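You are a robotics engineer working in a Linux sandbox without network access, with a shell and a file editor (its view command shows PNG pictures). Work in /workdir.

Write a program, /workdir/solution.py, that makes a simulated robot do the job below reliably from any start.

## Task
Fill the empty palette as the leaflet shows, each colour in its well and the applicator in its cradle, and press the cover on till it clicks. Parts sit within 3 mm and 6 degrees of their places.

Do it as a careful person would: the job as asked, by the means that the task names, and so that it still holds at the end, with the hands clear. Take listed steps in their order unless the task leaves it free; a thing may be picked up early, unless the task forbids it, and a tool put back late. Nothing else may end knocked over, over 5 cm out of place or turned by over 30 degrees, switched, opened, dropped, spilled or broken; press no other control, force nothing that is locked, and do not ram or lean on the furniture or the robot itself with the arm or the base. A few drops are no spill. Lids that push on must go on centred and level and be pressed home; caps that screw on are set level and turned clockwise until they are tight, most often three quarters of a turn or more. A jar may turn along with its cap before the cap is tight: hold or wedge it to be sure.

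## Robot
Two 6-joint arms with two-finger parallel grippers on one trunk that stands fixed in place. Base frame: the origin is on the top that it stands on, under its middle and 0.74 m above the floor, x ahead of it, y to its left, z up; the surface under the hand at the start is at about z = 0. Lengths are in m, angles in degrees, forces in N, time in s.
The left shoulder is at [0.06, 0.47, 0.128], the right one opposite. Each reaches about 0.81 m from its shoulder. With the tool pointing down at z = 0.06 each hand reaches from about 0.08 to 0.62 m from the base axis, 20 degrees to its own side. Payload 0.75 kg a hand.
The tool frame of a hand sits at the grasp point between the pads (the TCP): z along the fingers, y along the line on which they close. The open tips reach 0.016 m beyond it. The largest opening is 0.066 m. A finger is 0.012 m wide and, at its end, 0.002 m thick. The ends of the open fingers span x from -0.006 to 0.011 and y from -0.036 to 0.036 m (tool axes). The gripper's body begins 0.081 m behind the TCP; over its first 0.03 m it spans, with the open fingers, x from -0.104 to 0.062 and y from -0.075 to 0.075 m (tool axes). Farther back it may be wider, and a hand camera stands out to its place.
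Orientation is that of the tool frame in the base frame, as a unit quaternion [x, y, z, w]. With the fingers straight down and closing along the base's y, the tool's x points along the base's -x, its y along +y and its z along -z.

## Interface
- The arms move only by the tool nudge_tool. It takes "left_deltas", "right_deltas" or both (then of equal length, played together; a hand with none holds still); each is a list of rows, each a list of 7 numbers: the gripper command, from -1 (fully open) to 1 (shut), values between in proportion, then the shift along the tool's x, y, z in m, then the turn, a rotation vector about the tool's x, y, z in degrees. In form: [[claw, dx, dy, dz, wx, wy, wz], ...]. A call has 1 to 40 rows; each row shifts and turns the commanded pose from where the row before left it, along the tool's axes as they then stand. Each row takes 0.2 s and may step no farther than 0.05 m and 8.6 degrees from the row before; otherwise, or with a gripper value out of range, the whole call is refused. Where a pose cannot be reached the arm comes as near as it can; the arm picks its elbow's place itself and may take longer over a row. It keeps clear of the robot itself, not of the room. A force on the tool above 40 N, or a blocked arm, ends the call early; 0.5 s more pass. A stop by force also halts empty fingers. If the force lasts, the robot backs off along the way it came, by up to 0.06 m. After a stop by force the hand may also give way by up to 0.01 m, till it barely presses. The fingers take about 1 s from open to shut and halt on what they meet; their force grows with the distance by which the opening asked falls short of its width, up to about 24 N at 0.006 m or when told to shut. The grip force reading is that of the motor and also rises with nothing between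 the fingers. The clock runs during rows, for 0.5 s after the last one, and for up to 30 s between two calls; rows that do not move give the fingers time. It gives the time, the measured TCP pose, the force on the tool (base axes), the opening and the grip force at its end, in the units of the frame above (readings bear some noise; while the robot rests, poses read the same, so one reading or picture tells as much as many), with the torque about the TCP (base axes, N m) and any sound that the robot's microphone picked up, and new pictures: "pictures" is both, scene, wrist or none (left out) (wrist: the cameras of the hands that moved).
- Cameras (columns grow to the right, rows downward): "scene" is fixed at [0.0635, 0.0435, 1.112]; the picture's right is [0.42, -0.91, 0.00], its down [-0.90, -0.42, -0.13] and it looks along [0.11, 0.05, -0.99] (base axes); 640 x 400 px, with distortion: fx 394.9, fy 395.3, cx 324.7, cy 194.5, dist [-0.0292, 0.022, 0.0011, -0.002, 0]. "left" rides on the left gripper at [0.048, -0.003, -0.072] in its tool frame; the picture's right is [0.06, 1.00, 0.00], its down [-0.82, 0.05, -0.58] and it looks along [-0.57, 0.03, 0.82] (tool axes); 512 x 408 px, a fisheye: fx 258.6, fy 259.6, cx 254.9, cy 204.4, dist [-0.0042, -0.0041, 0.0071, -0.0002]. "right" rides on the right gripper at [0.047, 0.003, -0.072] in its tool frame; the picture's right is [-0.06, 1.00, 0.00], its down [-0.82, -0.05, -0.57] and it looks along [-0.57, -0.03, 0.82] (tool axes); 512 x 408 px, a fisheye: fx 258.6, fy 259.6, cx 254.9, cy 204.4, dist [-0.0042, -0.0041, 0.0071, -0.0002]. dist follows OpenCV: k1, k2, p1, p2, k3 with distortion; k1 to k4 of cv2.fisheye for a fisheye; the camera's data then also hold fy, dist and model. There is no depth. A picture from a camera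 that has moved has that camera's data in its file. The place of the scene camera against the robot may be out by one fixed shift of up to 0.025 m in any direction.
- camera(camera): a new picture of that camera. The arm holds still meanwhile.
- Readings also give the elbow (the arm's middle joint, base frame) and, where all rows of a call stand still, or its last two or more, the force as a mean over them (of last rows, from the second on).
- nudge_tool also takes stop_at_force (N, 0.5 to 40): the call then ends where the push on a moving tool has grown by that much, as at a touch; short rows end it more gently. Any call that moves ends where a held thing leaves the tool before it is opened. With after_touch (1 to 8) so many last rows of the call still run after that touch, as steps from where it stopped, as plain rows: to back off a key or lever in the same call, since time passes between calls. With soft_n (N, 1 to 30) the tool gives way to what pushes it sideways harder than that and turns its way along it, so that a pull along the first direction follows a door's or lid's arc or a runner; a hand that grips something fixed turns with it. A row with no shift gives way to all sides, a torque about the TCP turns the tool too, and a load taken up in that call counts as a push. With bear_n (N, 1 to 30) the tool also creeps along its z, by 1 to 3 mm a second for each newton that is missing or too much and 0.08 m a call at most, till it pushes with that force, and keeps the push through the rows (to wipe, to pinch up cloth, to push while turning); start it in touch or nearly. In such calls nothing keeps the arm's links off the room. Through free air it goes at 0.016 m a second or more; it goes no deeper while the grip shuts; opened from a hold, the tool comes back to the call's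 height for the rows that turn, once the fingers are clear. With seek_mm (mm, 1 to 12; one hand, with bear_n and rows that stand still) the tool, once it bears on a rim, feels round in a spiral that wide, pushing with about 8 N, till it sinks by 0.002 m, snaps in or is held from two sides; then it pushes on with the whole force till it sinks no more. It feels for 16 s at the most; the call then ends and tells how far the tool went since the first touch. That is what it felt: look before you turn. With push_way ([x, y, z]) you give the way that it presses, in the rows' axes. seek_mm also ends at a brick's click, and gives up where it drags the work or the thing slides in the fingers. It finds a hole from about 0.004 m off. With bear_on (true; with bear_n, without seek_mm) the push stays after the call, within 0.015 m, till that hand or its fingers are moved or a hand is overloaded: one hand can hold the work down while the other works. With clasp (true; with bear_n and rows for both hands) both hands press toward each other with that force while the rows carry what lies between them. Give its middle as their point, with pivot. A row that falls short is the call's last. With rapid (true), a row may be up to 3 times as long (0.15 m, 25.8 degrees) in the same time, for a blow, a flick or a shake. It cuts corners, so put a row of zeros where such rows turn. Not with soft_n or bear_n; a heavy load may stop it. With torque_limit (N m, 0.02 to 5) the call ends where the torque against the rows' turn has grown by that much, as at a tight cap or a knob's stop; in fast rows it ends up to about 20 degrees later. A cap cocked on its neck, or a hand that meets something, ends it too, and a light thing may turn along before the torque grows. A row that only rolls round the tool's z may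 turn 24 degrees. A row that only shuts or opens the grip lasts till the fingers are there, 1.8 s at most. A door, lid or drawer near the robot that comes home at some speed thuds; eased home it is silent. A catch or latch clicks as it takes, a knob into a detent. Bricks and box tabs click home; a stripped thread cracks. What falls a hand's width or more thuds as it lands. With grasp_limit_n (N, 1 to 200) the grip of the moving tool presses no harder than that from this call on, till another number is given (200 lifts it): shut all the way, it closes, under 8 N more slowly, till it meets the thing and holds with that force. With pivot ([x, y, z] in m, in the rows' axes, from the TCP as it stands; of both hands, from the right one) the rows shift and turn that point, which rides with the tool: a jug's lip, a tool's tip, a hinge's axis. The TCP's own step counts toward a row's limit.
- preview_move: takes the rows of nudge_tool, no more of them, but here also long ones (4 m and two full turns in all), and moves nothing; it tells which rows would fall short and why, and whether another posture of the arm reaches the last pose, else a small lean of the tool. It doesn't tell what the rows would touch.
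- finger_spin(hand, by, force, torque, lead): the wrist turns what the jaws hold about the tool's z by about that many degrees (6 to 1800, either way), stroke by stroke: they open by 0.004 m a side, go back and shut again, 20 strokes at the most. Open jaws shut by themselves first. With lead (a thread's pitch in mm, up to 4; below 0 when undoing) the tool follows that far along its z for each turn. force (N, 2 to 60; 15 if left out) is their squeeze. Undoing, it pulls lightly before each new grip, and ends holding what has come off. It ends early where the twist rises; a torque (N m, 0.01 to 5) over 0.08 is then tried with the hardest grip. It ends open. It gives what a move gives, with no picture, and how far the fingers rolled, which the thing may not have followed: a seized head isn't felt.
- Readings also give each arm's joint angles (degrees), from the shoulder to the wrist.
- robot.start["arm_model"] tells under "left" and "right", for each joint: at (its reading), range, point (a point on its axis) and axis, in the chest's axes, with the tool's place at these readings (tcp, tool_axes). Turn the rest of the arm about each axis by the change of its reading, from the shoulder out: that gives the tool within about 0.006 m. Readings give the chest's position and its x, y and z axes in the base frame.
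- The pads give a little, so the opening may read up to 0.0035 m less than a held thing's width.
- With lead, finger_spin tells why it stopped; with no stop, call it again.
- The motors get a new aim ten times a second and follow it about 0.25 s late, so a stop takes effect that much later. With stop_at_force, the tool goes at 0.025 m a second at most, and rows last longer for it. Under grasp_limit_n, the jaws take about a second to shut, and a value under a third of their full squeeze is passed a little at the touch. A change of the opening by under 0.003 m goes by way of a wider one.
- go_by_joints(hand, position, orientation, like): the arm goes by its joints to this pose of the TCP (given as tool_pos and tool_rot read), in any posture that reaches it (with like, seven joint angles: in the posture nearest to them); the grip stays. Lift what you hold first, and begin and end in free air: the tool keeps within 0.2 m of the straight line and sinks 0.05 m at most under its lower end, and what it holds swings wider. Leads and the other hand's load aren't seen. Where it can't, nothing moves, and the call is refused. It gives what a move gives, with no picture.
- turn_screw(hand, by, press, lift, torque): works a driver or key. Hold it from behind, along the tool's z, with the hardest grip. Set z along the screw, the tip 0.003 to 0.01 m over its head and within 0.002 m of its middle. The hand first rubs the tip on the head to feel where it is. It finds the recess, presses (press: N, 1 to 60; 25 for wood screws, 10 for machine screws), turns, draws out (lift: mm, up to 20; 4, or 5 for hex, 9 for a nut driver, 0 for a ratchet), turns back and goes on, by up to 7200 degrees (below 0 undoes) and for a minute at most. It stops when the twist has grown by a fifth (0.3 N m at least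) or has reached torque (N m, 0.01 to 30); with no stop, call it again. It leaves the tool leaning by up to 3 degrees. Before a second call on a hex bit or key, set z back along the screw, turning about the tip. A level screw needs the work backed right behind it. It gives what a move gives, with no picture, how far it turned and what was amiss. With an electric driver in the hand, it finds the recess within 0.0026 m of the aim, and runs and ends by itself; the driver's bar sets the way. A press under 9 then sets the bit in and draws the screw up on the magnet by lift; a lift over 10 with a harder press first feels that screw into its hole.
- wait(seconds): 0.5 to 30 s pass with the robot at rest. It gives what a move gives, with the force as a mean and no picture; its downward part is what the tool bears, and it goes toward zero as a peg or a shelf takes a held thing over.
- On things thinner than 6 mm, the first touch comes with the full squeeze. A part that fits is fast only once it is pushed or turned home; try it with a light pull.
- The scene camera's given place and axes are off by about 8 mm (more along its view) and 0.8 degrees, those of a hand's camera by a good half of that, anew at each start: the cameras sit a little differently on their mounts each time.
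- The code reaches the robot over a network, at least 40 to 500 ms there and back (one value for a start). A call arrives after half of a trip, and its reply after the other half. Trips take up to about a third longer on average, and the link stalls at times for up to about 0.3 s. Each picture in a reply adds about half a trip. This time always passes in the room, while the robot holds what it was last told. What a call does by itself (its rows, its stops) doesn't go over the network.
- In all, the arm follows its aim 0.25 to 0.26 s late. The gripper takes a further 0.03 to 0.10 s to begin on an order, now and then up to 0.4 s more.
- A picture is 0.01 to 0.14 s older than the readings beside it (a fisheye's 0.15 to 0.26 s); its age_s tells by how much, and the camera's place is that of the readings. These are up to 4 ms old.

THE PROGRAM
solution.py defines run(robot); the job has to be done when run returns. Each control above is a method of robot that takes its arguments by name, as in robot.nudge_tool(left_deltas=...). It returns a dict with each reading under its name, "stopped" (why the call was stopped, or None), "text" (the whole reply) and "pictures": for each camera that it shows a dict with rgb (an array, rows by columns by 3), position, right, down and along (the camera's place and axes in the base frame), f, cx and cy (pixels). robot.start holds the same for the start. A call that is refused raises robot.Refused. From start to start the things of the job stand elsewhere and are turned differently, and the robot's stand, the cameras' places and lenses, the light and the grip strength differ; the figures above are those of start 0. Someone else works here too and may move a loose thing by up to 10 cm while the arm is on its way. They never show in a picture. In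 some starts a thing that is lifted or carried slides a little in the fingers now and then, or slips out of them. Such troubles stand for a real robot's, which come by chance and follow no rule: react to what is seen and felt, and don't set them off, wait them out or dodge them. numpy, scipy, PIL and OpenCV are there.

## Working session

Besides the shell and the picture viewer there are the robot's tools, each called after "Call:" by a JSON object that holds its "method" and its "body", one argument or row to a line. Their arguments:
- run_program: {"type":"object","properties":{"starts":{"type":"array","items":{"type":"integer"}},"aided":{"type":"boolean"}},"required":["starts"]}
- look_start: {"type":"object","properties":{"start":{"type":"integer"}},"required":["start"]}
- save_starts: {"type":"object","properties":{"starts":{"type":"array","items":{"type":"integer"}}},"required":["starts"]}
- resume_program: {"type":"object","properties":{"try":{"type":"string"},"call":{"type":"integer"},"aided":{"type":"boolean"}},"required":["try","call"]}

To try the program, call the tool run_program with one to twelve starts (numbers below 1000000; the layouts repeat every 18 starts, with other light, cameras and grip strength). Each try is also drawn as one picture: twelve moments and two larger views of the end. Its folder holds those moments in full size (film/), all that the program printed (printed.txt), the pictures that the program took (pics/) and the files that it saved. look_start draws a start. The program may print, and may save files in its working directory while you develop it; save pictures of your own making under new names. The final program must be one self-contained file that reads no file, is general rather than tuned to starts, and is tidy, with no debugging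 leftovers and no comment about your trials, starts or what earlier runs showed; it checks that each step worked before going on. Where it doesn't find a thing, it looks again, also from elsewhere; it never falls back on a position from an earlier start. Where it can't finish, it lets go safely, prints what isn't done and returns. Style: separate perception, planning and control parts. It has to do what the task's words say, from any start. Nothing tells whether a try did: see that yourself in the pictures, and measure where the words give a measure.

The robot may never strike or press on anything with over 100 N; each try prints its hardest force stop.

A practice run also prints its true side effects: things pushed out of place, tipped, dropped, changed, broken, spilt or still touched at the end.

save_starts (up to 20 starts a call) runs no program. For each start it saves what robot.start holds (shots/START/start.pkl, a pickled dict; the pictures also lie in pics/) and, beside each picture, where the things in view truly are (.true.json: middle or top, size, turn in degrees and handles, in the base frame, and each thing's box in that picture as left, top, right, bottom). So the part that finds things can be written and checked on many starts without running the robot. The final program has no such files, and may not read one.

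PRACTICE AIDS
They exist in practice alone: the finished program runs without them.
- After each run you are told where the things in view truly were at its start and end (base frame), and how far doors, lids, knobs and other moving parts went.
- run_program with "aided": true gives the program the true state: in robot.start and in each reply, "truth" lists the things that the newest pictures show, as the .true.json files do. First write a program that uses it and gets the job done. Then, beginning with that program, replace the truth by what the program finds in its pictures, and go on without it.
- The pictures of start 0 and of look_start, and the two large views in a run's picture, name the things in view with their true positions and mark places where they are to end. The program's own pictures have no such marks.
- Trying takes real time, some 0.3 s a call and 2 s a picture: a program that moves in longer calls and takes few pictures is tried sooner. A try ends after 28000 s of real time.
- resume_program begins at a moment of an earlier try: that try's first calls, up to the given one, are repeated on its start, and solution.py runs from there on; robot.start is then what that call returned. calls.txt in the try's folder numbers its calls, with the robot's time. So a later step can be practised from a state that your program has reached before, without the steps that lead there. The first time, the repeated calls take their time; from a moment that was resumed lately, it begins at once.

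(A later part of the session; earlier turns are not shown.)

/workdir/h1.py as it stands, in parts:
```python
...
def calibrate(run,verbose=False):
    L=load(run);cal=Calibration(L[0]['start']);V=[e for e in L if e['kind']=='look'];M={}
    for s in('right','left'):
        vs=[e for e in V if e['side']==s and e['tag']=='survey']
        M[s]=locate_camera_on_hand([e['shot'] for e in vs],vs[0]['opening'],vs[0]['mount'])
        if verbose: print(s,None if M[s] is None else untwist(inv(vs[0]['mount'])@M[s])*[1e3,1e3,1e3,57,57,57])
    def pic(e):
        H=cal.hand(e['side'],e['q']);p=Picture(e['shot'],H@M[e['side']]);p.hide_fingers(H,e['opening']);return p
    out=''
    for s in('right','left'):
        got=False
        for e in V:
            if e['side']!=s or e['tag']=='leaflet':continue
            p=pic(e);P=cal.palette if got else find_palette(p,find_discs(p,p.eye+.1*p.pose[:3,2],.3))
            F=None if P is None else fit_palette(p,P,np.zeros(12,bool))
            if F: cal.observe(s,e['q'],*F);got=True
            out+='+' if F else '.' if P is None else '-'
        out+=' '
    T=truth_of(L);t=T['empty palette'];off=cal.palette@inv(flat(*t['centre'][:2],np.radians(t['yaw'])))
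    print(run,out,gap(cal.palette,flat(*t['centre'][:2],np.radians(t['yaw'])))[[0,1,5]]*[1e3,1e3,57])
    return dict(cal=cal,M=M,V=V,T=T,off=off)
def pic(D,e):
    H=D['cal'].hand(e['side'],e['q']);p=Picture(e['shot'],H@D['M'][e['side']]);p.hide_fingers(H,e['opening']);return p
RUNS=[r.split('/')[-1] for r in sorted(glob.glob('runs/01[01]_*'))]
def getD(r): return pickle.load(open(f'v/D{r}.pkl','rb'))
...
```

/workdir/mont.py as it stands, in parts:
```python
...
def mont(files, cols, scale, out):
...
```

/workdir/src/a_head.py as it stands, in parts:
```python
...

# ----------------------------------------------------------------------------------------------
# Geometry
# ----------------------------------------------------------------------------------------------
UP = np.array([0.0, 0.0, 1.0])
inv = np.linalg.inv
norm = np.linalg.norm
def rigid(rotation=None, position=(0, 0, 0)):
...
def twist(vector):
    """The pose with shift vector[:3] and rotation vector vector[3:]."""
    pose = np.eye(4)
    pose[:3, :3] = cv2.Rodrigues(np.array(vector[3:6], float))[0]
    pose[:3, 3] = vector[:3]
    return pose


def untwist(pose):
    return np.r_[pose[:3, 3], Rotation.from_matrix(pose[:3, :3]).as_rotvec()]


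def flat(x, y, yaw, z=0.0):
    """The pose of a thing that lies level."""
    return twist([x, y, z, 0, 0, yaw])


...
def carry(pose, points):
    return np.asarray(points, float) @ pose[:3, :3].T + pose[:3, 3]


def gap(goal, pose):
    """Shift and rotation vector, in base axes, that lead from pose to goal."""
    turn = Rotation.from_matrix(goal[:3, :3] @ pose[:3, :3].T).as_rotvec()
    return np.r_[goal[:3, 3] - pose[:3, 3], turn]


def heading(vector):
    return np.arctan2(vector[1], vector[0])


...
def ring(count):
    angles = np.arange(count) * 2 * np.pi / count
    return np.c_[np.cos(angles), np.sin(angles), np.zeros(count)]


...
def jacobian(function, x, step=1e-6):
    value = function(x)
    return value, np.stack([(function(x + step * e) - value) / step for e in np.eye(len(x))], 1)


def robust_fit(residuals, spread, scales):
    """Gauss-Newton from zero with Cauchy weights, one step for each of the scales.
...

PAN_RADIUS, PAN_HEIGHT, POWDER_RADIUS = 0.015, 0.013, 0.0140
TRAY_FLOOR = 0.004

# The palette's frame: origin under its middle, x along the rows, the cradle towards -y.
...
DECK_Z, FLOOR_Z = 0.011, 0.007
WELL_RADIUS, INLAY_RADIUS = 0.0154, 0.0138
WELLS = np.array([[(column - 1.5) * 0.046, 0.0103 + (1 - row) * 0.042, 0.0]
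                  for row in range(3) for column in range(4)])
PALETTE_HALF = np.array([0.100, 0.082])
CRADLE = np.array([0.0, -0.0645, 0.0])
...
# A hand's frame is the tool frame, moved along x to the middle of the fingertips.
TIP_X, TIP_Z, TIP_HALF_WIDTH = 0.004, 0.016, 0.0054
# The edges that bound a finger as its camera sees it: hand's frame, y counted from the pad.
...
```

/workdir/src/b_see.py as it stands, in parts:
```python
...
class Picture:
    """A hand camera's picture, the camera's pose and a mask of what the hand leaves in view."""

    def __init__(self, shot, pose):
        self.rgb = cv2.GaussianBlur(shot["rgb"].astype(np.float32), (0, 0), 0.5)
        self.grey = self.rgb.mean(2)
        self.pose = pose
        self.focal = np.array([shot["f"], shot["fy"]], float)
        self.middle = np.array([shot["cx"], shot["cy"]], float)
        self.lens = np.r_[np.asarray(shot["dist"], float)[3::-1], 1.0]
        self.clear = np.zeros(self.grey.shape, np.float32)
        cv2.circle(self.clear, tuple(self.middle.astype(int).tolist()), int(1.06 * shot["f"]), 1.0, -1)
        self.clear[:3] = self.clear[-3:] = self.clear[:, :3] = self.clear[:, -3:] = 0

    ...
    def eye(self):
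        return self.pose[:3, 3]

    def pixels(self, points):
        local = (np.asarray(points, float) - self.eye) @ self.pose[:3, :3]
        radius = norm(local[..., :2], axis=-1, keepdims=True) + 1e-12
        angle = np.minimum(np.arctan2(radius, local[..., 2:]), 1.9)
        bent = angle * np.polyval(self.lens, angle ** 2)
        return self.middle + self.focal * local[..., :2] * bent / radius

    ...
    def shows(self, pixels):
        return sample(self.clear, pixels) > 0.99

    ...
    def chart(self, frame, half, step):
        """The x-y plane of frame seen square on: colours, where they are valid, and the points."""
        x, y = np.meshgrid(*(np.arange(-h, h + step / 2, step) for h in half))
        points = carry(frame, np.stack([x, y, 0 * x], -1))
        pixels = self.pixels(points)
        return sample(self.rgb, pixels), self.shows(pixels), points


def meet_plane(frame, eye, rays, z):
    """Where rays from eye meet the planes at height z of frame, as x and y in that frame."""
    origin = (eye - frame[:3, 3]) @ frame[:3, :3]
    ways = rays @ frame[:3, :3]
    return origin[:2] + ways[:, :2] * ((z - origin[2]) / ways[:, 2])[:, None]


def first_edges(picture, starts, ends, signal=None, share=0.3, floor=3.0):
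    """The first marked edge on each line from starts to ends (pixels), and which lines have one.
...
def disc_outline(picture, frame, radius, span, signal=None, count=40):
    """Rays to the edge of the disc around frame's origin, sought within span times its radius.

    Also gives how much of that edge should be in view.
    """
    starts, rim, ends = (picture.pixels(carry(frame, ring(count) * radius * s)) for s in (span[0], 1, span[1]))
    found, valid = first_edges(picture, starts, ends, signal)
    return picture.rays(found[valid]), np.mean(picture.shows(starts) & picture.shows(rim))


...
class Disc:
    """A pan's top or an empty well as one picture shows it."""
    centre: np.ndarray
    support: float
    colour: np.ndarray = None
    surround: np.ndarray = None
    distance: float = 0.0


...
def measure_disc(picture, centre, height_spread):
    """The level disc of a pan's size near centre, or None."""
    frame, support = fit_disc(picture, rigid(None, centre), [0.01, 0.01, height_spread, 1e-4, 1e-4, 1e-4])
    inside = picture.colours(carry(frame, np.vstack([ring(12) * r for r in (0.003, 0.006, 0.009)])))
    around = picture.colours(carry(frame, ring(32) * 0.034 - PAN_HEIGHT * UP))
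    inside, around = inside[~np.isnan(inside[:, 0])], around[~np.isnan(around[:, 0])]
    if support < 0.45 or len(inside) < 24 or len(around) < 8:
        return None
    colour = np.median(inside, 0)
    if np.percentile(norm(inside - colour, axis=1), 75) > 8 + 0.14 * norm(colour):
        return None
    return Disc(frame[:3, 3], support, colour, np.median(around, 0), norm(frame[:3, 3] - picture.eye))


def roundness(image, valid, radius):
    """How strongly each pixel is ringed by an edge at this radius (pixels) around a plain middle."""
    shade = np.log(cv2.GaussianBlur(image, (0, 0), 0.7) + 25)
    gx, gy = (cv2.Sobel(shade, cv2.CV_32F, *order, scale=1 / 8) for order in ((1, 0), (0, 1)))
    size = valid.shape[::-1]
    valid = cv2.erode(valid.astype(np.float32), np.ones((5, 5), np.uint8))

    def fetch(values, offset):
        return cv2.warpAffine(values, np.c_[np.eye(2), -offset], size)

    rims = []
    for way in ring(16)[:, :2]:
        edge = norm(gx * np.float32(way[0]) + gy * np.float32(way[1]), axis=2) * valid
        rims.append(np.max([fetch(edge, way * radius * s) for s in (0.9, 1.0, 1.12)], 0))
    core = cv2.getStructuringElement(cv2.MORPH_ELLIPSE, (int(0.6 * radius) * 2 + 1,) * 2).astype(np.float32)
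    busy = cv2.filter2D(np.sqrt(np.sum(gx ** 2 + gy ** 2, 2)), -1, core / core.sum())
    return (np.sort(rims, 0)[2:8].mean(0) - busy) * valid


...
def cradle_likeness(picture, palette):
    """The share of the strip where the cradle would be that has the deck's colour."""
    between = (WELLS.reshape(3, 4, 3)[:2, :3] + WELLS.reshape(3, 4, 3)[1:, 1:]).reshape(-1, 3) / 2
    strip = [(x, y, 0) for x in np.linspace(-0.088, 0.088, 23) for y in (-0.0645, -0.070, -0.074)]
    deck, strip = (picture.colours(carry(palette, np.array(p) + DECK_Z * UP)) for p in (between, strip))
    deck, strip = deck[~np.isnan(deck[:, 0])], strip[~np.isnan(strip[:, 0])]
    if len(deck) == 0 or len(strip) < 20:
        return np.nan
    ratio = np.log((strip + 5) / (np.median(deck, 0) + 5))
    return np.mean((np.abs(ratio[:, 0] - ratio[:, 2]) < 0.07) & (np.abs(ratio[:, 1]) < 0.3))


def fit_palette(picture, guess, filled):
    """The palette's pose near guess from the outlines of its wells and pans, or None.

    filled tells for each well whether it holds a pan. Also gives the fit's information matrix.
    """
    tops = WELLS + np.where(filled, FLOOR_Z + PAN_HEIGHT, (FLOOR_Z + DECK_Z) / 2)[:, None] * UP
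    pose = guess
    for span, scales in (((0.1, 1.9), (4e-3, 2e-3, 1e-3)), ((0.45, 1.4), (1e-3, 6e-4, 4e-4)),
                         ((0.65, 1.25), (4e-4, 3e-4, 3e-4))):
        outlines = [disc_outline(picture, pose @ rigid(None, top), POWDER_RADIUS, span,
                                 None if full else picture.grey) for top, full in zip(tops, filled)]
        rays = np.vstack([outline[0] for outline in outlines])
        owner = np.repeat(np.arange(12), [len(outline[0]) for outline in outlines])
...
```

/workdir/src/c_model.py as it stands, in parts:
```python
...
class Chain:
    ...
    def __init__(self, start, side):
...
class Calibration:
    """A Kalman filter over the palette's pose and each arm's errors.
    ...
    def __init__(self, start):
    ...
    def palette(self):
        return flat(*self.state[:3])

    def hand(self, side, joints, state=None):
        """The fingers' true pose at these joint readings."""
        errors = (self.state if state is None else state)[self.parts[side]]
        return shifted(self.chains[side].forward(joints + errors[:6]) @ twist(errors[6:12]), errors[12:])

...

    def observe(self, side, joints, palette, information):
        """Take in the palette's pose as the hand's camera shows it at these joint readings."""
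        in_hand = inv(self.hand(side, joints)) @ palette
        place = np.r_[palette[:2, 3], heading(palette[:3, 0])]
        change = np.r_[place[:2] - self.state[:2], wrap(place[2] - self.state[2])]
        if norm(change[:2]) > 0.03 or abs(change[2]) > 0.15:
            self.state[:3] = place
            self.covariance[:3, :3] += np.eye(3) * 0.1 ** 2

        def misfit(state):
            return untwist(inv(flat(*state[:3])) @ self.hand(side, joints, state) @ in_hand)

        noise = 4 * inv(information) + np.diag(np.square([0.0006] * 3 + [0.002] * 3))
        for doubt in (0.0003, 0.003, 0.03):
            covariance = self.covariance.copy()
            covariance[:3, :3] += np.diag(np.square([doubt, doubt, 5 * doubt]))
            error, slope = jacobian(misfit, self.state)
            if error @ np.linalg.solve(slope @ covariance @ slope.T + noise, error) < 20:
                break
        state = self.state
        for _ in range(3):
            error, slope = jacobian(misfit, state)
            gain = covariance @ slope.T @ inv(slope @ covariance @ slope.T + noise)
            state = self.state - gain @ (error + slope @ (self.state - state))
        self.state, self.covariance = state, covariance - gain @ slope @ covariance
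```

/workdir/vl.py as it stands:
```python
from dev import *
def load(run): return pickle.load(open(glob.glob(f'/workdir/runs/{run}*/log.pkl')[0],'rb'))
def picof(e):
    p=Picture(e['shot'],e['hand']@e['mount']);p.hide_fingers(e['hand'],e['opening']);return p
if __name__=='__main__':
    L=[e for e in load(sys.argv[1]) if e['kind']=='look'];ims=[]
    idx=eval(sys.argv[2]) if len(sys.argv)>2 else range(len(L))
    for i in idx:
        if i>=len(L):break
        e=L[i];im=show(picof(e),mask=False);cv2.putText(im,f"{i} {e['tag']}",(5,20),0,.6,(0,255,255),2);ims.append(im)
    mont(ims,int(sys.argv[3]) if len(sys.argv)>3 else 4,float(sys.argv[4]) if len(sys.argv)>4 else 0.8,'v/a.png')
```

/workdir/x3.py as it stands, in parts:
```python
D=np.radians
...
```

View /workdir/v/a.png

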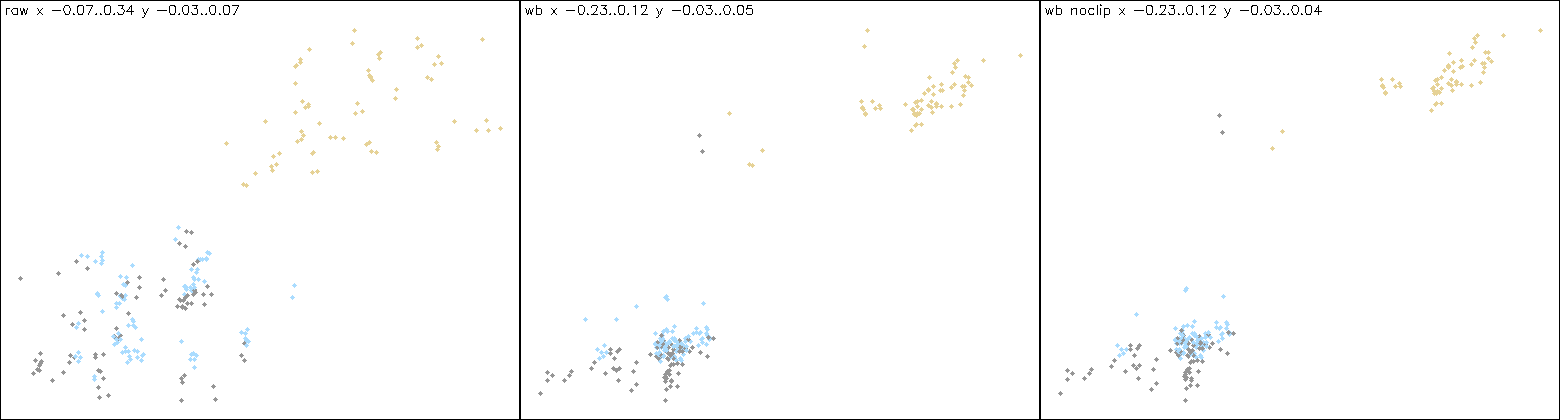

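```bash
cd /workdir; python - <<'E'
s=open('src/b_see.py').read()
i=s.index('# ----------------------------------------------------------------------------------------------\n# Perception: pans and wells')
head=s[:i]
head=head.replace('''    def __init__(self, shot, pose):
        self.rgb''','''    def __init__(self, shot, pose, cast=DECK_TINT):
        self.cast = cast
        self.rgb''')
open('src/b_see.py','w').write(head.rstrip('\n')+'\n')
E
cat > src/b_sf.py <<'E'

# ----------------------------------------------------------------------------------------------
# Perception: pans and their shades
# ----------------------------------------------------------------------------------------------

def tint(colours):
    """Warmth (red against blue), greenness and lightness of colours, as logarithms."""
    red, green, blue = np.moveaxis(np.log(np.asarray(colours) + 12.0), -1, 0)
    return np.stack([red - blue, green - (red + blue) / 2, (red + green + blue) / 3], -1)


def in_view(colours):
    colours = colours.reshape(-1, 3)
    return colours[~np.isnan(colours[:, 0])]


def shade_costs(look, blur=1.0):
    """How badly a look matches each of the shades; a good match costs less than about 6."""
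    means = np.array(list(SHADES.values()))
    warm, green = np.abs(means[:, :2]).T
    spread = np.c_[0.045 + 0.09 * warm + 0.04 * green, 0.016 + 0.07 * green + 0.015 * warm,
                   0.09 + 0.25 * means[:, 3], 0.045 + 0 * warm]
    return np.sum(3 * np.log1p(((look - means) / (blur * spread)) ** 2 / 4), 1)


def disc_outline(picture, frame, radius, span, signal=None, count=40):
    """Rays to the edge of the disc around frame's origin, sought within span times its radius.

    Also gives how much of that edge should be in view.
    """
    starts, rim, ends = (picture.pixels(carry(frame, ring(count) * radius * s)) for s in (span[0], 1, span[1]))
    found, valid = first_edges(picture, starts, ends, signal)
    return picture.rays(found[valid]), np.mean(picture.shows(starts) & picture.shows(rim))


def fit_disc(picture, frame, spread, spans=((0.15, 1.7), (0.6, 1.35), (0.78, 1.22))):
    """Move frame onto the powder near its origin; spread is the prior deviation of the pose.

    Also gives the share of the outline that bears the fit out.
    """
    pixel = norm(frame[:3, 3] - picture.eye) / picture.focal[0]
    for span in spans:
        rays, _ = disc_outline(picture, frame, POWDER_RADIUS, span)
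        if len(rays) < 12:
            return frame, 0.0

        def misfit(x):
            met = meet_plane(frame @ twist(x), picture.eye, rays, 0.0)
            return norm(met, axis=1) - POWDER_RADIUS - x[6]

        wide = 0.15 * POWDER_RADIUS * (span[1] - span[0])
        scales = np.geomspace(wide, max(0.25 * wide, 0.4 * pixel), 4)
        x, error, _ = robust_fit(misfit, [*spread, 0.0002], scales)
        frame = frame @ twist(x)
    return frame, np.sum(np.abs(error) < max(0.9 * pixel, 0.0005)) / 40


@dataclass
class Disc:
    """A pan's top or an empty well as one picture shows it."""
    centre: np.ndarray
    look: np.ndarray
    support: float
    eye: np.ndarray
    clipped: bool

    @property
    def weight(self):
        return self.support / norm(self.centre - self.eye) ** 3 * (0.2 if self.clipped else 1.0)

    def at_height(self, z):
        """Where the disc is if it lies at this height."""
        return self.eye + (self.centre - self.eye) * (z - self.eye[2]) / (self.centre[2] - self.eye[2])


def measure_disc(picture, centre, height_spread=0.002):
    """The level disc of a pan's size near centre, or None."""
    frame, support = fit_disc(picture, rigid(None, centre), [0.01, 0.01, height_spread, 1e-4, 1e-4, 1e-4])
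    centre = frame[:3, 3]
    inside = in_view(picture.colours(centre + np.vstack([ring(12) * r for r in (0.003, 0.006, 0.009)])))
    around = in_view(picture.colours(centre + ring(32) * 0.034 - PAN_HEIGHT * UP))
    rims = picture.colours(centre + ring(24)[:, None] * np.linspace(0.85, 1.35, 6)[:, None] * POWDER_RADIUS)
    rims = rims[~np.isnan(rims).any((1, 2))]
    if support < 0.45 or len(inside) < 24 or len(around) < 8 or len(rims) < 10:
        return None
    colour = np.median(inside, 0)
    sheen = np.percentile(norm(np.log((inside + 25) / (colour + 25)), axis=1), 80)
    contrast = np.percentile(norm(np.log((rims + 25) / (colour + 25)), axis=2).max(1), 15)
    if contrast < 2.2 * (sheen + 0.02) + 0.03 or sheen > 0.33:
        return None
    look = np.r_[tint(colour) - [*picture.cast, tint(np.median(around, 0))[2]], sheen]
    return Disc(centre, look, support, picture.eye.copy(), colour.max() > 247)


def roundness(image, valid, radius):
    """How strongly each pixel is ringed by an edge at this radius (pixels) around a plain middle."""
    shade = np.log(cv2.GaussianBlur(image, (0, 0), 0.7) + 25)
    gx, gy = (cv2.Sobel(shade, cv2.CV_32F, *order, scale=1 / 8) for order in ((1, 0), (0, 1)))
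    size = valid.shape[::-1]
    valid = cv2.erode(valid.astype(np.float32), np.ones((5, 5), np.uint8))

    def fetch(values, offset):
        return cv2.warpAffine(values, np.c_[np.eye(2), -offset], size)

    rims = []
    for way in ring(16)[:, :2]:
        edge = norm(gx * np.float32(way[0]) + gy * np.float32(way[1]), axis=2) * valid
        rims.append(np.max([fetch(edge, way * radius * s) for s in (0.9, 1.0, 1.12)], 0))
    core = cv2.getStructuringElement(cv2.MORPH_ELLIPSE, (int(0.6 * radius) * 2 + 1,) * 2).astype(np.float32)
    busy = cv2.filter2D(np.sqrt(np.sum(gx ** 2 + gy ** 2, 2)), -1, core / core.sum())
    return (np.sort(rims, 0)[2:8].mean(0) - busy) * valid


def peaks_of(score, least, apart):
    best = cv2.dilate(score, np.ones((2 * apart + 1,) * 2, np.uint8))
    rows, columns = np.nonzero((score == best) & (score > least))
    order = np.argsort(-score[rows, columns])[:60]
    return list(zip(rows[order], columns[order]))


def find_discs(picture):
    """All pans and wells that the picture shows well."""
    step, reach = 0.0015, 1.5 * picture.eye[2]
    image, valid, points = picture.chart(flat(*picture.eye[:2], 0, 0.015), (reach, reach), step)
    valid &= norm(points[..., :2] - picture.eye[:2], axis=2) < reach
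    discs = []
    for place in peaks_of(roundness(image, valid, POWDER_RADIUS / step), 0.012, 8):
        disc = measure_disc(picture, points[place])
        if disc and all(norm(disc.centre - other.centre) > 0.02 for other in discs):
            discs.append(disc)
    return discs


# ----------------------------------------------------------------------------------------------
# Perception: the palette
# ----------------------------------------------------------------------------------------------

def site_outlines(picture, palette, sites, filled, span):
    """Rays to the outlines of the wells or pans at these sites, each ray's site, and the shares in view."""
    tops = sites + np.where(filled, SEATED_TOP, (FLOOR_Z + DECK_Z) / 2)[:, None] * UP
    outlines = [disc_outline(picture, palette @ rigid(None, top), POWDER_RADIUS, span,
                             None if full else picture.grey) for top, full in zip(tops, filled)]
    rays, shares = zip(*outlines)
    return np.vstack(rays), np.repeat(np.arange(len(sites)), [len(r) for r in rays]), np.array(shares)


def site_misfit(picture, palette, rays, sites, filled, swell):
    """How far each ray passes outside its well or pan; these look larger by swell."""
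    def beyond(z, radius):
        return norm(meet_plane(palette, picture.eye, rays, z) - sites[:, :2], axis=1) - radius

    well = np.maximum(beyond(FLOOR_Z, INLAY_RADIUS), beyond(DECK_Z, WELL_RADIUS))
    return np.where(filled, beyond(SEATED_TOP, POWDER_RADIUS) - swell[1], well - swell[0])


def lattice_lead(picture, palette, filled, swell):
    """By how many sites this pose beats those that are one well off; below zero if it is wrong."""
    kinds = np.pad(filled.reshape(3, 4), 1, "edge").ravel()
    rays, owner, shares = site_outlines(picture, palette, LATTICE, kinds, (0.65, 1.25))
    error = site_misfit(picture, palette, rays, LATTICE[owner], kinds[owner], swell)
    limit = max(0.0011, 0.9 * norm(palette[:3, 3] - picture.eye) / picture.focal[0])
    support = np.bincount(owner, np.abs(error) < limit, len(LATTICE)) / 40
    votes = ((shares > 0.6) * np.where(support > 0.5 * shares, 1, -1)).reshape(5, 6)
    seen, missed = np.sum(votes[1:4, 1:5] > 0), np.sum(votes[1:4, 1:5] < 0)
    if seen < 3 or missed > 0.26 * seen:
        return -1
    return seen - missed - max(votes[row:row + 3, column:column + 4].sum()
                               for row, column in product(range(3), repeat=2) if (row, column) != (1, 1))


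def fit_palette(picture, guess, filled, lead=0):
    """The palette's pose near guess from the outlines of its wells and pans, or None.

    filled tells for each well whether it holds a pan. Also gives the fit's information matrix.
    """
    pose = guess
    for span, scales in (((0.1, 1.9), (4e-3, 2e-3, 1e-3)), ((0.45, 1.4), (1e-3, 6e-4, 4e-4)),
                         ((0.65, 1.25), (4e-4, 3e-4, 3e-4))):
        rays, owner, _ = site_outlines(picture, pose, WELLS, filled, span)
        if len(rays) < 50:
            return None
        x, _, information = robust_fit(
            lambda x: site_misfit(picture, pose @ twist(x), rays, WELLS[owner], filled[owner], x[6:]),
            [0.02] * 3 + [0.1] * 3 + [0.0003] * 2, np.repeat(scales, 2))
        pose = pose @ twist(x)
    if pose[2, 2] < np.cos(0.2) or lattice_lead(picture, pose, filled, x[6:]) < lead:
        return None
    return pose, inv(inv(information)[:6, :6])


def lattice_poses(picture):
    """Level poses of the palette that put its wells on the discs in the picture, the best first."""
    centres = np.array([disc.at_height(0.013) @ [1, 1j, 0] for disc in find_discs(picture)])
    wells, found = WELLS @ [1, 1j, 0], []
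    for first, second in product(centres, repeat=2):
        if not 0.039 < abs(second - first) < 0.053 or (second - first).real < 0:
            continue
        for well in wells[np.arange(12) % 4 < 3]:
            turn = (second - first) / abs(second - first)
            origin = first - well * turn
            for limit in (0.013, 0.010):
                apart = np.abs((origin + turn * wells)[:, None] - centres)
                hit = apart.min(1) < limit
                if hit.sum() < 5:
                    break
                model, seen = wells[hit], centres[apart.argmin(1)[hit]]
                turn = np.exp(1j * np.angle(np.vdot(model - model.mean(), seen - seen.mean())))
                origin = seen.mean() - model.mean() * turn
            else:
                score = np.sum(1 - (apart.min(1)[hit] / 0.013) ** 2)
                found.append((score, flat(origin.real, origin.imag, np.angle(turn))))
    poses = []
    for _, pose in sorted(found, key=lambda entry: -entry[0]):
        if all(np.abs(gap(pose, other)).max() > 0.02 for other in poses):
            poses.append(pose)
    return poses


def deck_colours(picture, palette):
    grid = WELLS.reshape(3, 4, 3)
    between = (grid[:2, :3] + grid[1:, 1:]).reshape(-1, 3) / 2
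    return in_view(picture.colours(carry(palette, between + DECK_Z * UP)))


def cradle_likeness(picture, palette):
    """The share of the strip where the cradle would be that has the deck's colour."""
    strip = [(x, y, DECK_Z) for x in np.linspace(-0.088, 0.088, 23) for y in (-0.0645, -0.070, -0.074)]
    deck, strip = deck_colours(picture, palette), in_view(picture.colours(carry(palette, strip)))
    if len(deck) == 0 or len(strip) < 20:
        return np.nan
    change = np.abs(tint(strip) - tint(np.median(deck, 0)))
    return np.mean((change[:, 0] < 0.065) & (change[:, 2] < 0.3))


def find_palette(picture, filled, before=None):
    """Like fit_palette, wherever the palette lies; its pose before settles a doubt about its way round."""
    for pose in lattice_poses(picture)[:4]:
        turned = pose @ flat(0, 2 * WELLS[4, 1], np.pi)
        fits = [fit for guess in (pose, turned) if (fit := fit_palette(picture, guess, filled, lead=1))]
        if len(fits) == 1 and 1 < filled.sum() < 11:
            return fits[0]
        if len(fits) == 2:
            lead = cradle_likeness(picture, fits[0][0]) - cradle_likeness(picture, fits[1][0])
            if before is not None:
                lead = np.nan_to_num(lead) + 0.5 * pose[:3, 0] @ before[:3, 0]
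            return fits[int(lead < 0)] if abs(lead) > 0.25 else None
    return None
E
python - <<'E'
s=open('/workdir/src/a_head.py').read()
s=s.replace("0.015, 0.013, 0.0140","0.015, 0.013, 0.0137")
s=s.replace('''TRAY_FLOOR = 0.004
''','''TRAY_FLOOR, TRAY_RIM, TRAY_HALF = 0.004, 0.010, 0.125

# The looks of the shades: warmth and greenness against the palette's deck, lightness against
# the table around, and sheen.
SHADES = {
    "cream": (0.05, 0.03, 0.26, 0.04), "yellow": (1.50, 0.65, -0.25, 0.06),
    "orange": (1.45, 0.22, -0.40, 0.06), "red": (1.11, -0.74, -0.71, 0.06),
    "pink": (0.11, -0.32, 0.11, 0.05), "purple": (-0.41, -0.79, -0.46, 0.05),
    "blue": (-1.35, -0.13, -0.52, 0.05), "teal": (-1.41, 0.63, -0.46, 0.06),
    "green": (0.14, 0.77, -0.62, 0.05), "brown": (0.55, -0.06, -0.78, 0.05),
    "grey": (-0.15, -0.02, -0.09, 0.04), "black": (-0.09, -0.02, -1.23, 0.06),
    "white": (-0.13, -0.02, 0.29, 0.03), "gold": (1.58, 0.58, -0.61, 0.20)}
DECK_TINT = (0.17, 0.013)
''')
s=s.replace('''WELLS = np.array([[(column - 1.5) * 0.046, 0.0103 + (1 - row) * 0.042, 0.0]
                  for row in range(3) for column in range(4)])
''','''SEATED_TOP = FLOOR_Z + PAN_HEIGHT
LATTICE = np.array([[(column - 1.5) * 0.046, 0.0103 + (1 - row) * 0.042, 0.0]
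                    for row in range(-1, 4) for column in range(-1, 5)])
WELLS = LATTICE.reshape(5, 6, 3)[1:4, 1:5].reshape(12, 3)
''')
open('/workdir/src/a_head.py','w').write(s)
s=open('/workdir/src/c_model.py').read()
i=s.index('    def observe(')
s=s[:i]+'''    def observe(self, side, joints, palette, information, doubt=0.0003):
        """Take in the palette's pose as the hand's camera shows it at these joint readings.

        doubt is how far the palette may have slid since it was last seen.
        """
        in_hand = inv(self.hand(side, joints)) @ palette

        def misfit(state):
            return untwist(inv(flat(*state[:3])) @ self.hand(side, joints, state) @ in_hand)

        noise = 4 * inv(information) + np.diag(np.square([0.0006] * 3 + [0.002] * 3))
        error, slope = jacobian(misfit, self.state)
        for doubt in (doubt, max(doubt, 0.003), 0.1):
            covariance = self.covariance.copy()
            covariance[:3, :3] += np.diag(np.square([doubt, doubt, 5 * doubt]))
            if error @ np.linalg.solve(slope @ covariance @ slope.T + noise, error) < 22:
                break
        if doubt == 0.1 or self.covariance[0, 0] > 0.1:
            self.state[:3] = *palette[:2, 3], heading(palette[:3, 0])
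        state = self.state
        for _ in range(3):
            error, slope = jacobian(misfit, state)
            gain = covariance @ slope.T @ inv(slope @ covariance @ slope.T + noise)
            state = self.state - gain @ (error + slope @ (self.state - state))
        self.state, self.covariance = state, covariance - gain @ slope @ covariance
        return doubt
'''
open('/workdir/src/c_model.py','w').write(s)
s=open('/workdir/h1.py').read()
a=s.index("            p=pic(e);P=");b=s.index("        out+=' '")
s=s[:a]+'''            p=pic(e);E=np.zeros(12,bool);F=fit_palette(p,cal.palette,E) if got else None;c='+'
            if not F: F=find_palette(p,E,cal.palette if got or s=='left' else None);c='F' if F else '.'
            if F:
                d=cal.observe(s,e['q'],*F);got=True;c+={.0003:'',.003:'?',.1:'!'}[d];deck[s].append(deck_colours(p,F[0]))
            out+=c
'''+s[b:]
s=s.replace("    out=''\n","    out='';deck={'left':[],'right':[]}\n").replace("return dict(cal=cal,","cast={s:np.median(tint((c:=np.vstack(deck[s]))[c.max(1)<=max(245,np.percentile(c.max(1),20))]),0)[:2] for s in deck}\n    return dict(cast=cast,cal=cal,").replace("p=Picture(e['shot'],H@D['M'][e['side']])","p=Picture(e['shot'],H@D['M'][e['side']],D['cast'][e['side']])")
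open('/workdir/h1.py','w').write(s)
E
time python h1.py
```

```text
010_start100 F++.+++ .F.++++++  [-3.7326 -2.2788  0.2707]
010_start101 F++++++ F+.++++++  [-7.4747 -2.2089 -0.4333]
010_start102 F++.+++ F+.++++++  [ 1.111  -0.2172  0.0389]
011_start103 F++++++ ...F.++++  [3.6116 2.5525 0.1057]
011_start104 F++++++ F+.++++++  [-1.3461 -0.6795  0.2152]
011_start105 F++++++ F+.++++++  [-0.8696  3.2883  0.5253]
011_start106 F.+++++ F+.++++++  [ 1.7362 -4.2762 -0.6714]
011_start107 F++++++ F..+.++++  [-0.5828  0.9708  0.6107]
011_start108 F.+++++ F+.++++++  [-4.6053 -0.8405  0.185 ]
011_start109 F++.+++ F+.++++++  [-2.2763  1.3621 -0.0066]
011_start110 F++++++ F+.++++++  [-0.7366  1.3138 -0.0519]
011_start111 F++.+++ F+.++++++  [0.2397 0.5937 0.4454]
011_start112 F.++.++ F..+.++++  [ 0.5708 -0.7843  0.1247]
011_start113 F++++++ F..+.++++  [ 1.8673 -2.4179  0.1509]
011_start114 F++++++ .F!.F!+!+!+!++  [-4.7408 -7.6138  0.0229]
real	0m48.473s
user	0m48.638s
sys	0m2.386s
```

```bash
cd /workdir; cat > h7.py <<'E'
from h1 import *
MM=np.array([1e3,1e3,1e3,57.3,57.3,57.3])
_o=Calibration.observe
def ob(self,side,q,P,I,doubt=.0003):
    g=gap(P,self.palette)*MM;d=_o(self,side,q,P,I,doubt);print(side,g.round(1),d,np.degrees(self.state[self.parts[side]][:6]).round(1));return d
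Calibration.observe=ob
calibrate(sys.argv[1],True)
for r in RUNS:
    D=getD(r);s=D['cal'].state;print(r,np.degrees(s[3:9]).round(1),(s[9:12]*1e3).round(1),np.degrees(s[12:15]).round(1),'|',np.degrees(s[18:24]).round(1),(s[24:27]*1e3).round(1),np.degrees(s[27:30]).round(1))
E
python h7.py 011_start114
```

```text
right [ 4.1214 -1.9283 -0.2353 -0.071  -0.0993  0.2896]
left [-1.7392  6.64   -7.2048  0.0451 -0.0117  0.0734]
right [337.9 -67.8  -0.1  -0.4   1.3 -89.3] 0.0003 [ 0.  -0.1 -0.1 -1.2 -0.1  0.1]
right [-3.2  2.7  2.2  0.   1.1  0.1] 0.0003 [-0.  -0.2  0.2 -1.5 -0.4  0.9]
right [ 0.8 -1.3  1.4 -0.1 -0.  -0.1] 0.0003 [ 0.  -0.3  0.4 -1.5 -0.5  0.8]
right [-0.2  0.   0.9 -0.1  0.2 -0. ] 0.0003 [ 0.1 -0.3  0.4 -1.5 -0.6  0.8]
right [ 0.2 -0.2  1.4 -0.1  0.3 -0. ] 0.0003 [ 0.1 -0.3  0.3 -1.5 -0.6  0.9]
right [ 0.2 -0.  -0.3  0.2  0.3 -0. ] 0.0003 [ 0.1 -0.3  0.4 -1.7 -0.5  0.9]
right [-0.5  1.8  0.   0.2 -0.1 -0. ] 0.0003 [ 0.1 -0.3  0.5 -1.7 -0.6  0.8]
left [ -6.6  28.5 -29.3  -2.6   0.7  89.1] 0.1 [-0.  -3.  -1.8 -1.   6.4 -0.7]
left [ 27.8 -10.4  20.1   6.8   1.1 -91. ] 0.1 [-0.  -2.   1.1  2.2 -2.1 -1.2]
left [ 0.3  6.3 -0.6  1.6 -0.7  0.1] 0.1 [-0.1 -2.5  2.1  2.5 -2.2 -2.7]
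left [ 7.5  6.1 -0.2  1.7 -1.6  0.1] 0.1 [-0.  -1.5  1.4  3.3 -2.3  3. ]
left [-7.9 -3.8  5.8 -0.4  1.   0. ] 0.1 [-0.  -0.4  0.1  3.6 -1.7  1.7]
left [-0.5  3.2  0.5  0.6 -0.3 -0.1] 0.0003 [-0.  -0.3 -0.   3.8 -1.6  1.8]
left [-1.4 -0.1  0.3 -0.7  0.5  0.1] 0.0003 [ 0.  -0.6  0.4  3.7 -1.3  0.7]
011_start114 F++++++ .F!.F!+!+!+!++  [-4.7408 -7.6138  0.0229]
010_start100 [-1.3 -0.3  0.3  4.3  1.6 -2.9] [3.8 0.2 0. ] [0.2 0.1 0.1] | [ 0.5 -0.3  0.4 -0.7  0.3 -0.1] [3.5 0.1 0.1] [ 0.1  0.5 -0. ]
010_start101 [ 0.9 -0.2 -0.  -1.2  1.3 -5.3] [ 3.2  0.6 -0.2] [-0.  -0.   0.2] | [ 0.1  0.   0.  -1.8  3.2 -0. ] [ 3.2  0.2 -0.5] [ 0.   0.1 -0. ]
010_start102 [-0.4 -0.1 -0.1  1.6 -0.4 -0. ] [ 3.3  0.3 -0.2] [ 0.   0.2 -0. ] | [-1.2 -0.5 -0.1  4.2 -0.1  0.6] [ 3.4 -0.4 -0.2] [-0.1  0.   0. ]
011_start103 [ 1.1  0.2  0.2 -4.2 -0.8  3.1] [ 3.5 -0.2 -0.5] [ 0.3 -0.3 -0.1] | [-0.1 -0.5  0.6  0.7 -1.9  0.2] [ 3.6  0.  -0.2] [-0.  -0.2  0. ]
011_start104 [ 0.6  0.2 -0.2 -1.4  0.  -2. ] [3.4 0.3 0.3] [ 0.4 -0.1  0.1] | [-0.3 -0.   0.2 -0.2  1.   2.4] [ 3.3  0.3 -0.3] [ 0.1 -0.3  0.1]
011_start105 [-0.1  0.2 -0.1 -1.4  2.2 -2.1] [ 3.7  0.2 -0.8] [-0.1 -0.2  0.1] | [ 0.1  0.1 -0.2  1.4 -0.5 -4.2] [ 3.6  0.1 -0.1] [-0.2  0.3 -0.2]
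011_start106 [ 1.1  0.3 -0.6 -1.6 -1.3 -2.6] [3.3 0.4 0.3] [-0.3 -0.1  0.1] | [ 0.3 -0.1  0.4 -3.3  0.8  3.2] [ 3.2 -0.1 -0.8] [ 0.  -0.4  0.1]
011_start107 [ 0.2  0.1  0.1 -1.7  1.4  1.5] [ 3.6 -0.  -0.6] [ 0.   0.2 -0.1] | [ 0.7 -0.   0.2 -1.3 -0.5  0.9] [ 3.4  0.2 -0.3] [ 0.4 -0.1  0. ]
011_start108 [-0.9 -0.5  0.5  2.1  1.7 -0.8] [ 3.2  0.3 -0.2] [-0.   0.2  0. ] | [ 1.  -0.   0.7 -2.7  0.8  0.4] [ 4.   0.1 -1.2] [ 0.  -0.1  0. ]
011_start109 [-0.7 -0.2 -0.3  2.1  1.6 -0.8] [3.4 0.9 0.1] [0.2 0.2 0. ] | [-0.8 -0.1 -0.2  3.1  1.1 -0.8] [ 3.5  0.  -0.1] [-0.2 -0.3 -0. ]
011_start110 [ 0.6  0.2  0.1 -1.9  0.1  5.7] [ 3.7  0.1 -0.5] [-0.2  0.1 -0.2] | [ 0.5 -0.1  0.2 -1.1 -0.2 -3.9] [ 3.6 -0.  -0.5] [-0.4 -0.1 -0.2]
011_start111 [-0.5  0.2 -0.2 -0.   1.5  1.4] [ 3.7 -0.  -0.2] [-0.2  0.3 -0.1] | [ 0.5 -0.1  0.5 -1.1 -0.9 -3.5] [ 3.7  0.5 -0.6] [-0.  -0.  -0.1]
011_start112 [ 0.1  0.2 -0.1 -0.1 -0.1 -2.8] [ 4.2 -0.1 -0.8] [0.  0.  0.1] | [ 0.7 -0.   0.2 -2.2 -0.1  0.9] [ 3.6 -0.1 -0.8] [-0.  0.  0.]
011_start113 [ 0.3 -0.2 -0.3  0.3 -1.  -0.6] [3.3 0.1 0.4] [-0.1  0.2  0. ] | [-0.1 -0.4  0.6 -0.8 -0.5  2.8] [ 3.8 -0.  -0.5] [-0.2  0.1  0.1]
011_start114 [ 0.  -0.6  0.4  3.7 -1.3  0.7] [3.4 0.7 0.2] [0.7 0.5 0.3] | [ 0.1 -0.3  0.5 -1.7 -0.6  0.8] [ 3.7  0.  -0.9] [-0.2 -0.2  0. ]
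```

```bash
cd /workdir; python - <<'E'
s=open('src/b_sf.py').read()
a=s.index('def lattice_lead');b=s.index('def fit_palette')
s=s[:a]+'''def bears_out(picture, palette, filled, swell, whole):
    """Whether the wells are seen where this pose puts them, and it is not off by a row or a column."""
    kinds = np.pad(filled.reshape(3, 4), 1, "edge").ravel()
    rays, owner, shares = site_outlines(picture, palette, LATTICE, kinds, (0.65, 1.25))
    error = site_misfit(picture, palette, rays, LATTICE[owner], kinds[owner], swell)
    limit = max(0.0011, 0.9 * norm(palette[:3, 3] - picture.eye) / picture.focal[0])
    support = np.bincount(owner, np.abs(error) < limit, len(LATTICE)) / 40
    votes = ((shares > 0.6) * np.where(support > 0.5 * shares, 1, -1)).reshape(5, 6)
    seen, missed = votes[1:4, 1:5] > 0, votes[1:4, 1:5] < 0
    if seen.sum() < 3 or missed.sum() > 0.26 * seen.sum():
        return False
    if whole and not (seen.any(0).all() and seen.any(1).all() and seen.sum() > 7):
        return False
    return all(votes[row:row + 3, column:column + 4].sum() <= seen.sum() - missed.sum()
               for row, column in product(range(3), repeat=2))


'''+s[b:]
s=s.replace("def fit_palette(picture, guess, filled, lead=0):","def fit_palette(picture, guess, filled, whole=False):")
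s=s.replace("    if pose[2, 2] < np.cos(0.2) or lattice_lead(picture, pose, filled, x[6:]) < lead:","    if pose[2, 2] < np.cos(0.2) or not bears_out(picture, pose, filled, x[6:], whole):")
s=s.replace("lead=1))]","whole=True))]").replace("if hit.sum() < 5:","if hit.sum() < 6:")
open('src/b_sf.py','w').write(s)
E
sed -i 's/TIP_X, TIP_Z, TIP_HALF_WIDTH = 0.004,/TIP_X, TIP_Z, TIP_HALF_WIDTH = 0.0035,/' src/a_head.py; python h1.py
cat > h8.py <<'E'
from h1 import *
import warnings; warnings.simplefilter('ignore')
ims=[]
for r in RUNS[int(sys.argv[1]):][:4]:
    D=getD(r);layers=[];ws=[]
    for e in D['V']:
        if e['tag']!='survey':continue
        p=pic(D,e);im,v,P=p.chart(flat(.34,0,np.pi/2,.005),(.56,.36),.002);t=tint(im)-[*p.cast,0]
        w=v/norm(P-p.eye,axis=2)**6;layers.append(t);ws.append(w)
    T=np.sum(np.array(layers)*np.array(ws)[...,None],0)/(np.sum(ws,0)[...,None]+1e-9)
    ims+=[cv2.flip(np.clip(a,0,255).astype(np.uint8),1) for a in(np.dstack([T[...,0]*400+100]*3),np.dstack([(T[...,2]-3.5)*120]*3))]
mont(ims,2,1,'v/a.png')
E
python h8.py 3
```

```text
010_start100 F++.+++ ...F+++++  [-3.6757 -1.9828  0.2352]
010_start101 F++++++ F+.++++++  [-7.4726 -2.1838 -0.4416]
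010_start102 F++.+++ ...F+++++  [ 1.2061 -0.3699  0.1076]
011_start103 F++++++ ...F.++++  [3.6925 2.4921 0.0994]
011_start104 F++++++ ...F+++++  [-0.9988 -0.5849  0.1927]
011_start105 F++++++ F+.++++++  [-0.7618  3.3725  0.5324]
011_start106 F.+++++ ...F+++++  [ 1.8917 -4.4173 -0.5648]
011_start107 F++++++ ...F.++++  [-0.0781  1.0153  0.5586]
011_start108 F.+++++ F+.++++++  [-4.5727 -0.8263  0.1923]
011_start109 F++.+++ F+.++++++  [-2.222   1.3978 -0.0033]
011_start110 F++++++ ...F+++++  [-0.4708  1.2432 -0.0114]
011_start111 F++.+++ ...F+++++  [0.3041 0.6242 0.4006]
011_start112 F.++.++ F..+.++++  [ 0.5468 -0.7553  0.1257]
011_start113 ..F++++ ......F++  [-0.2166 -3.3611  0.3816]
011_start114 F++++++ ...F+++++  [ 1.3657 -3.3018 -0.182 ]
```

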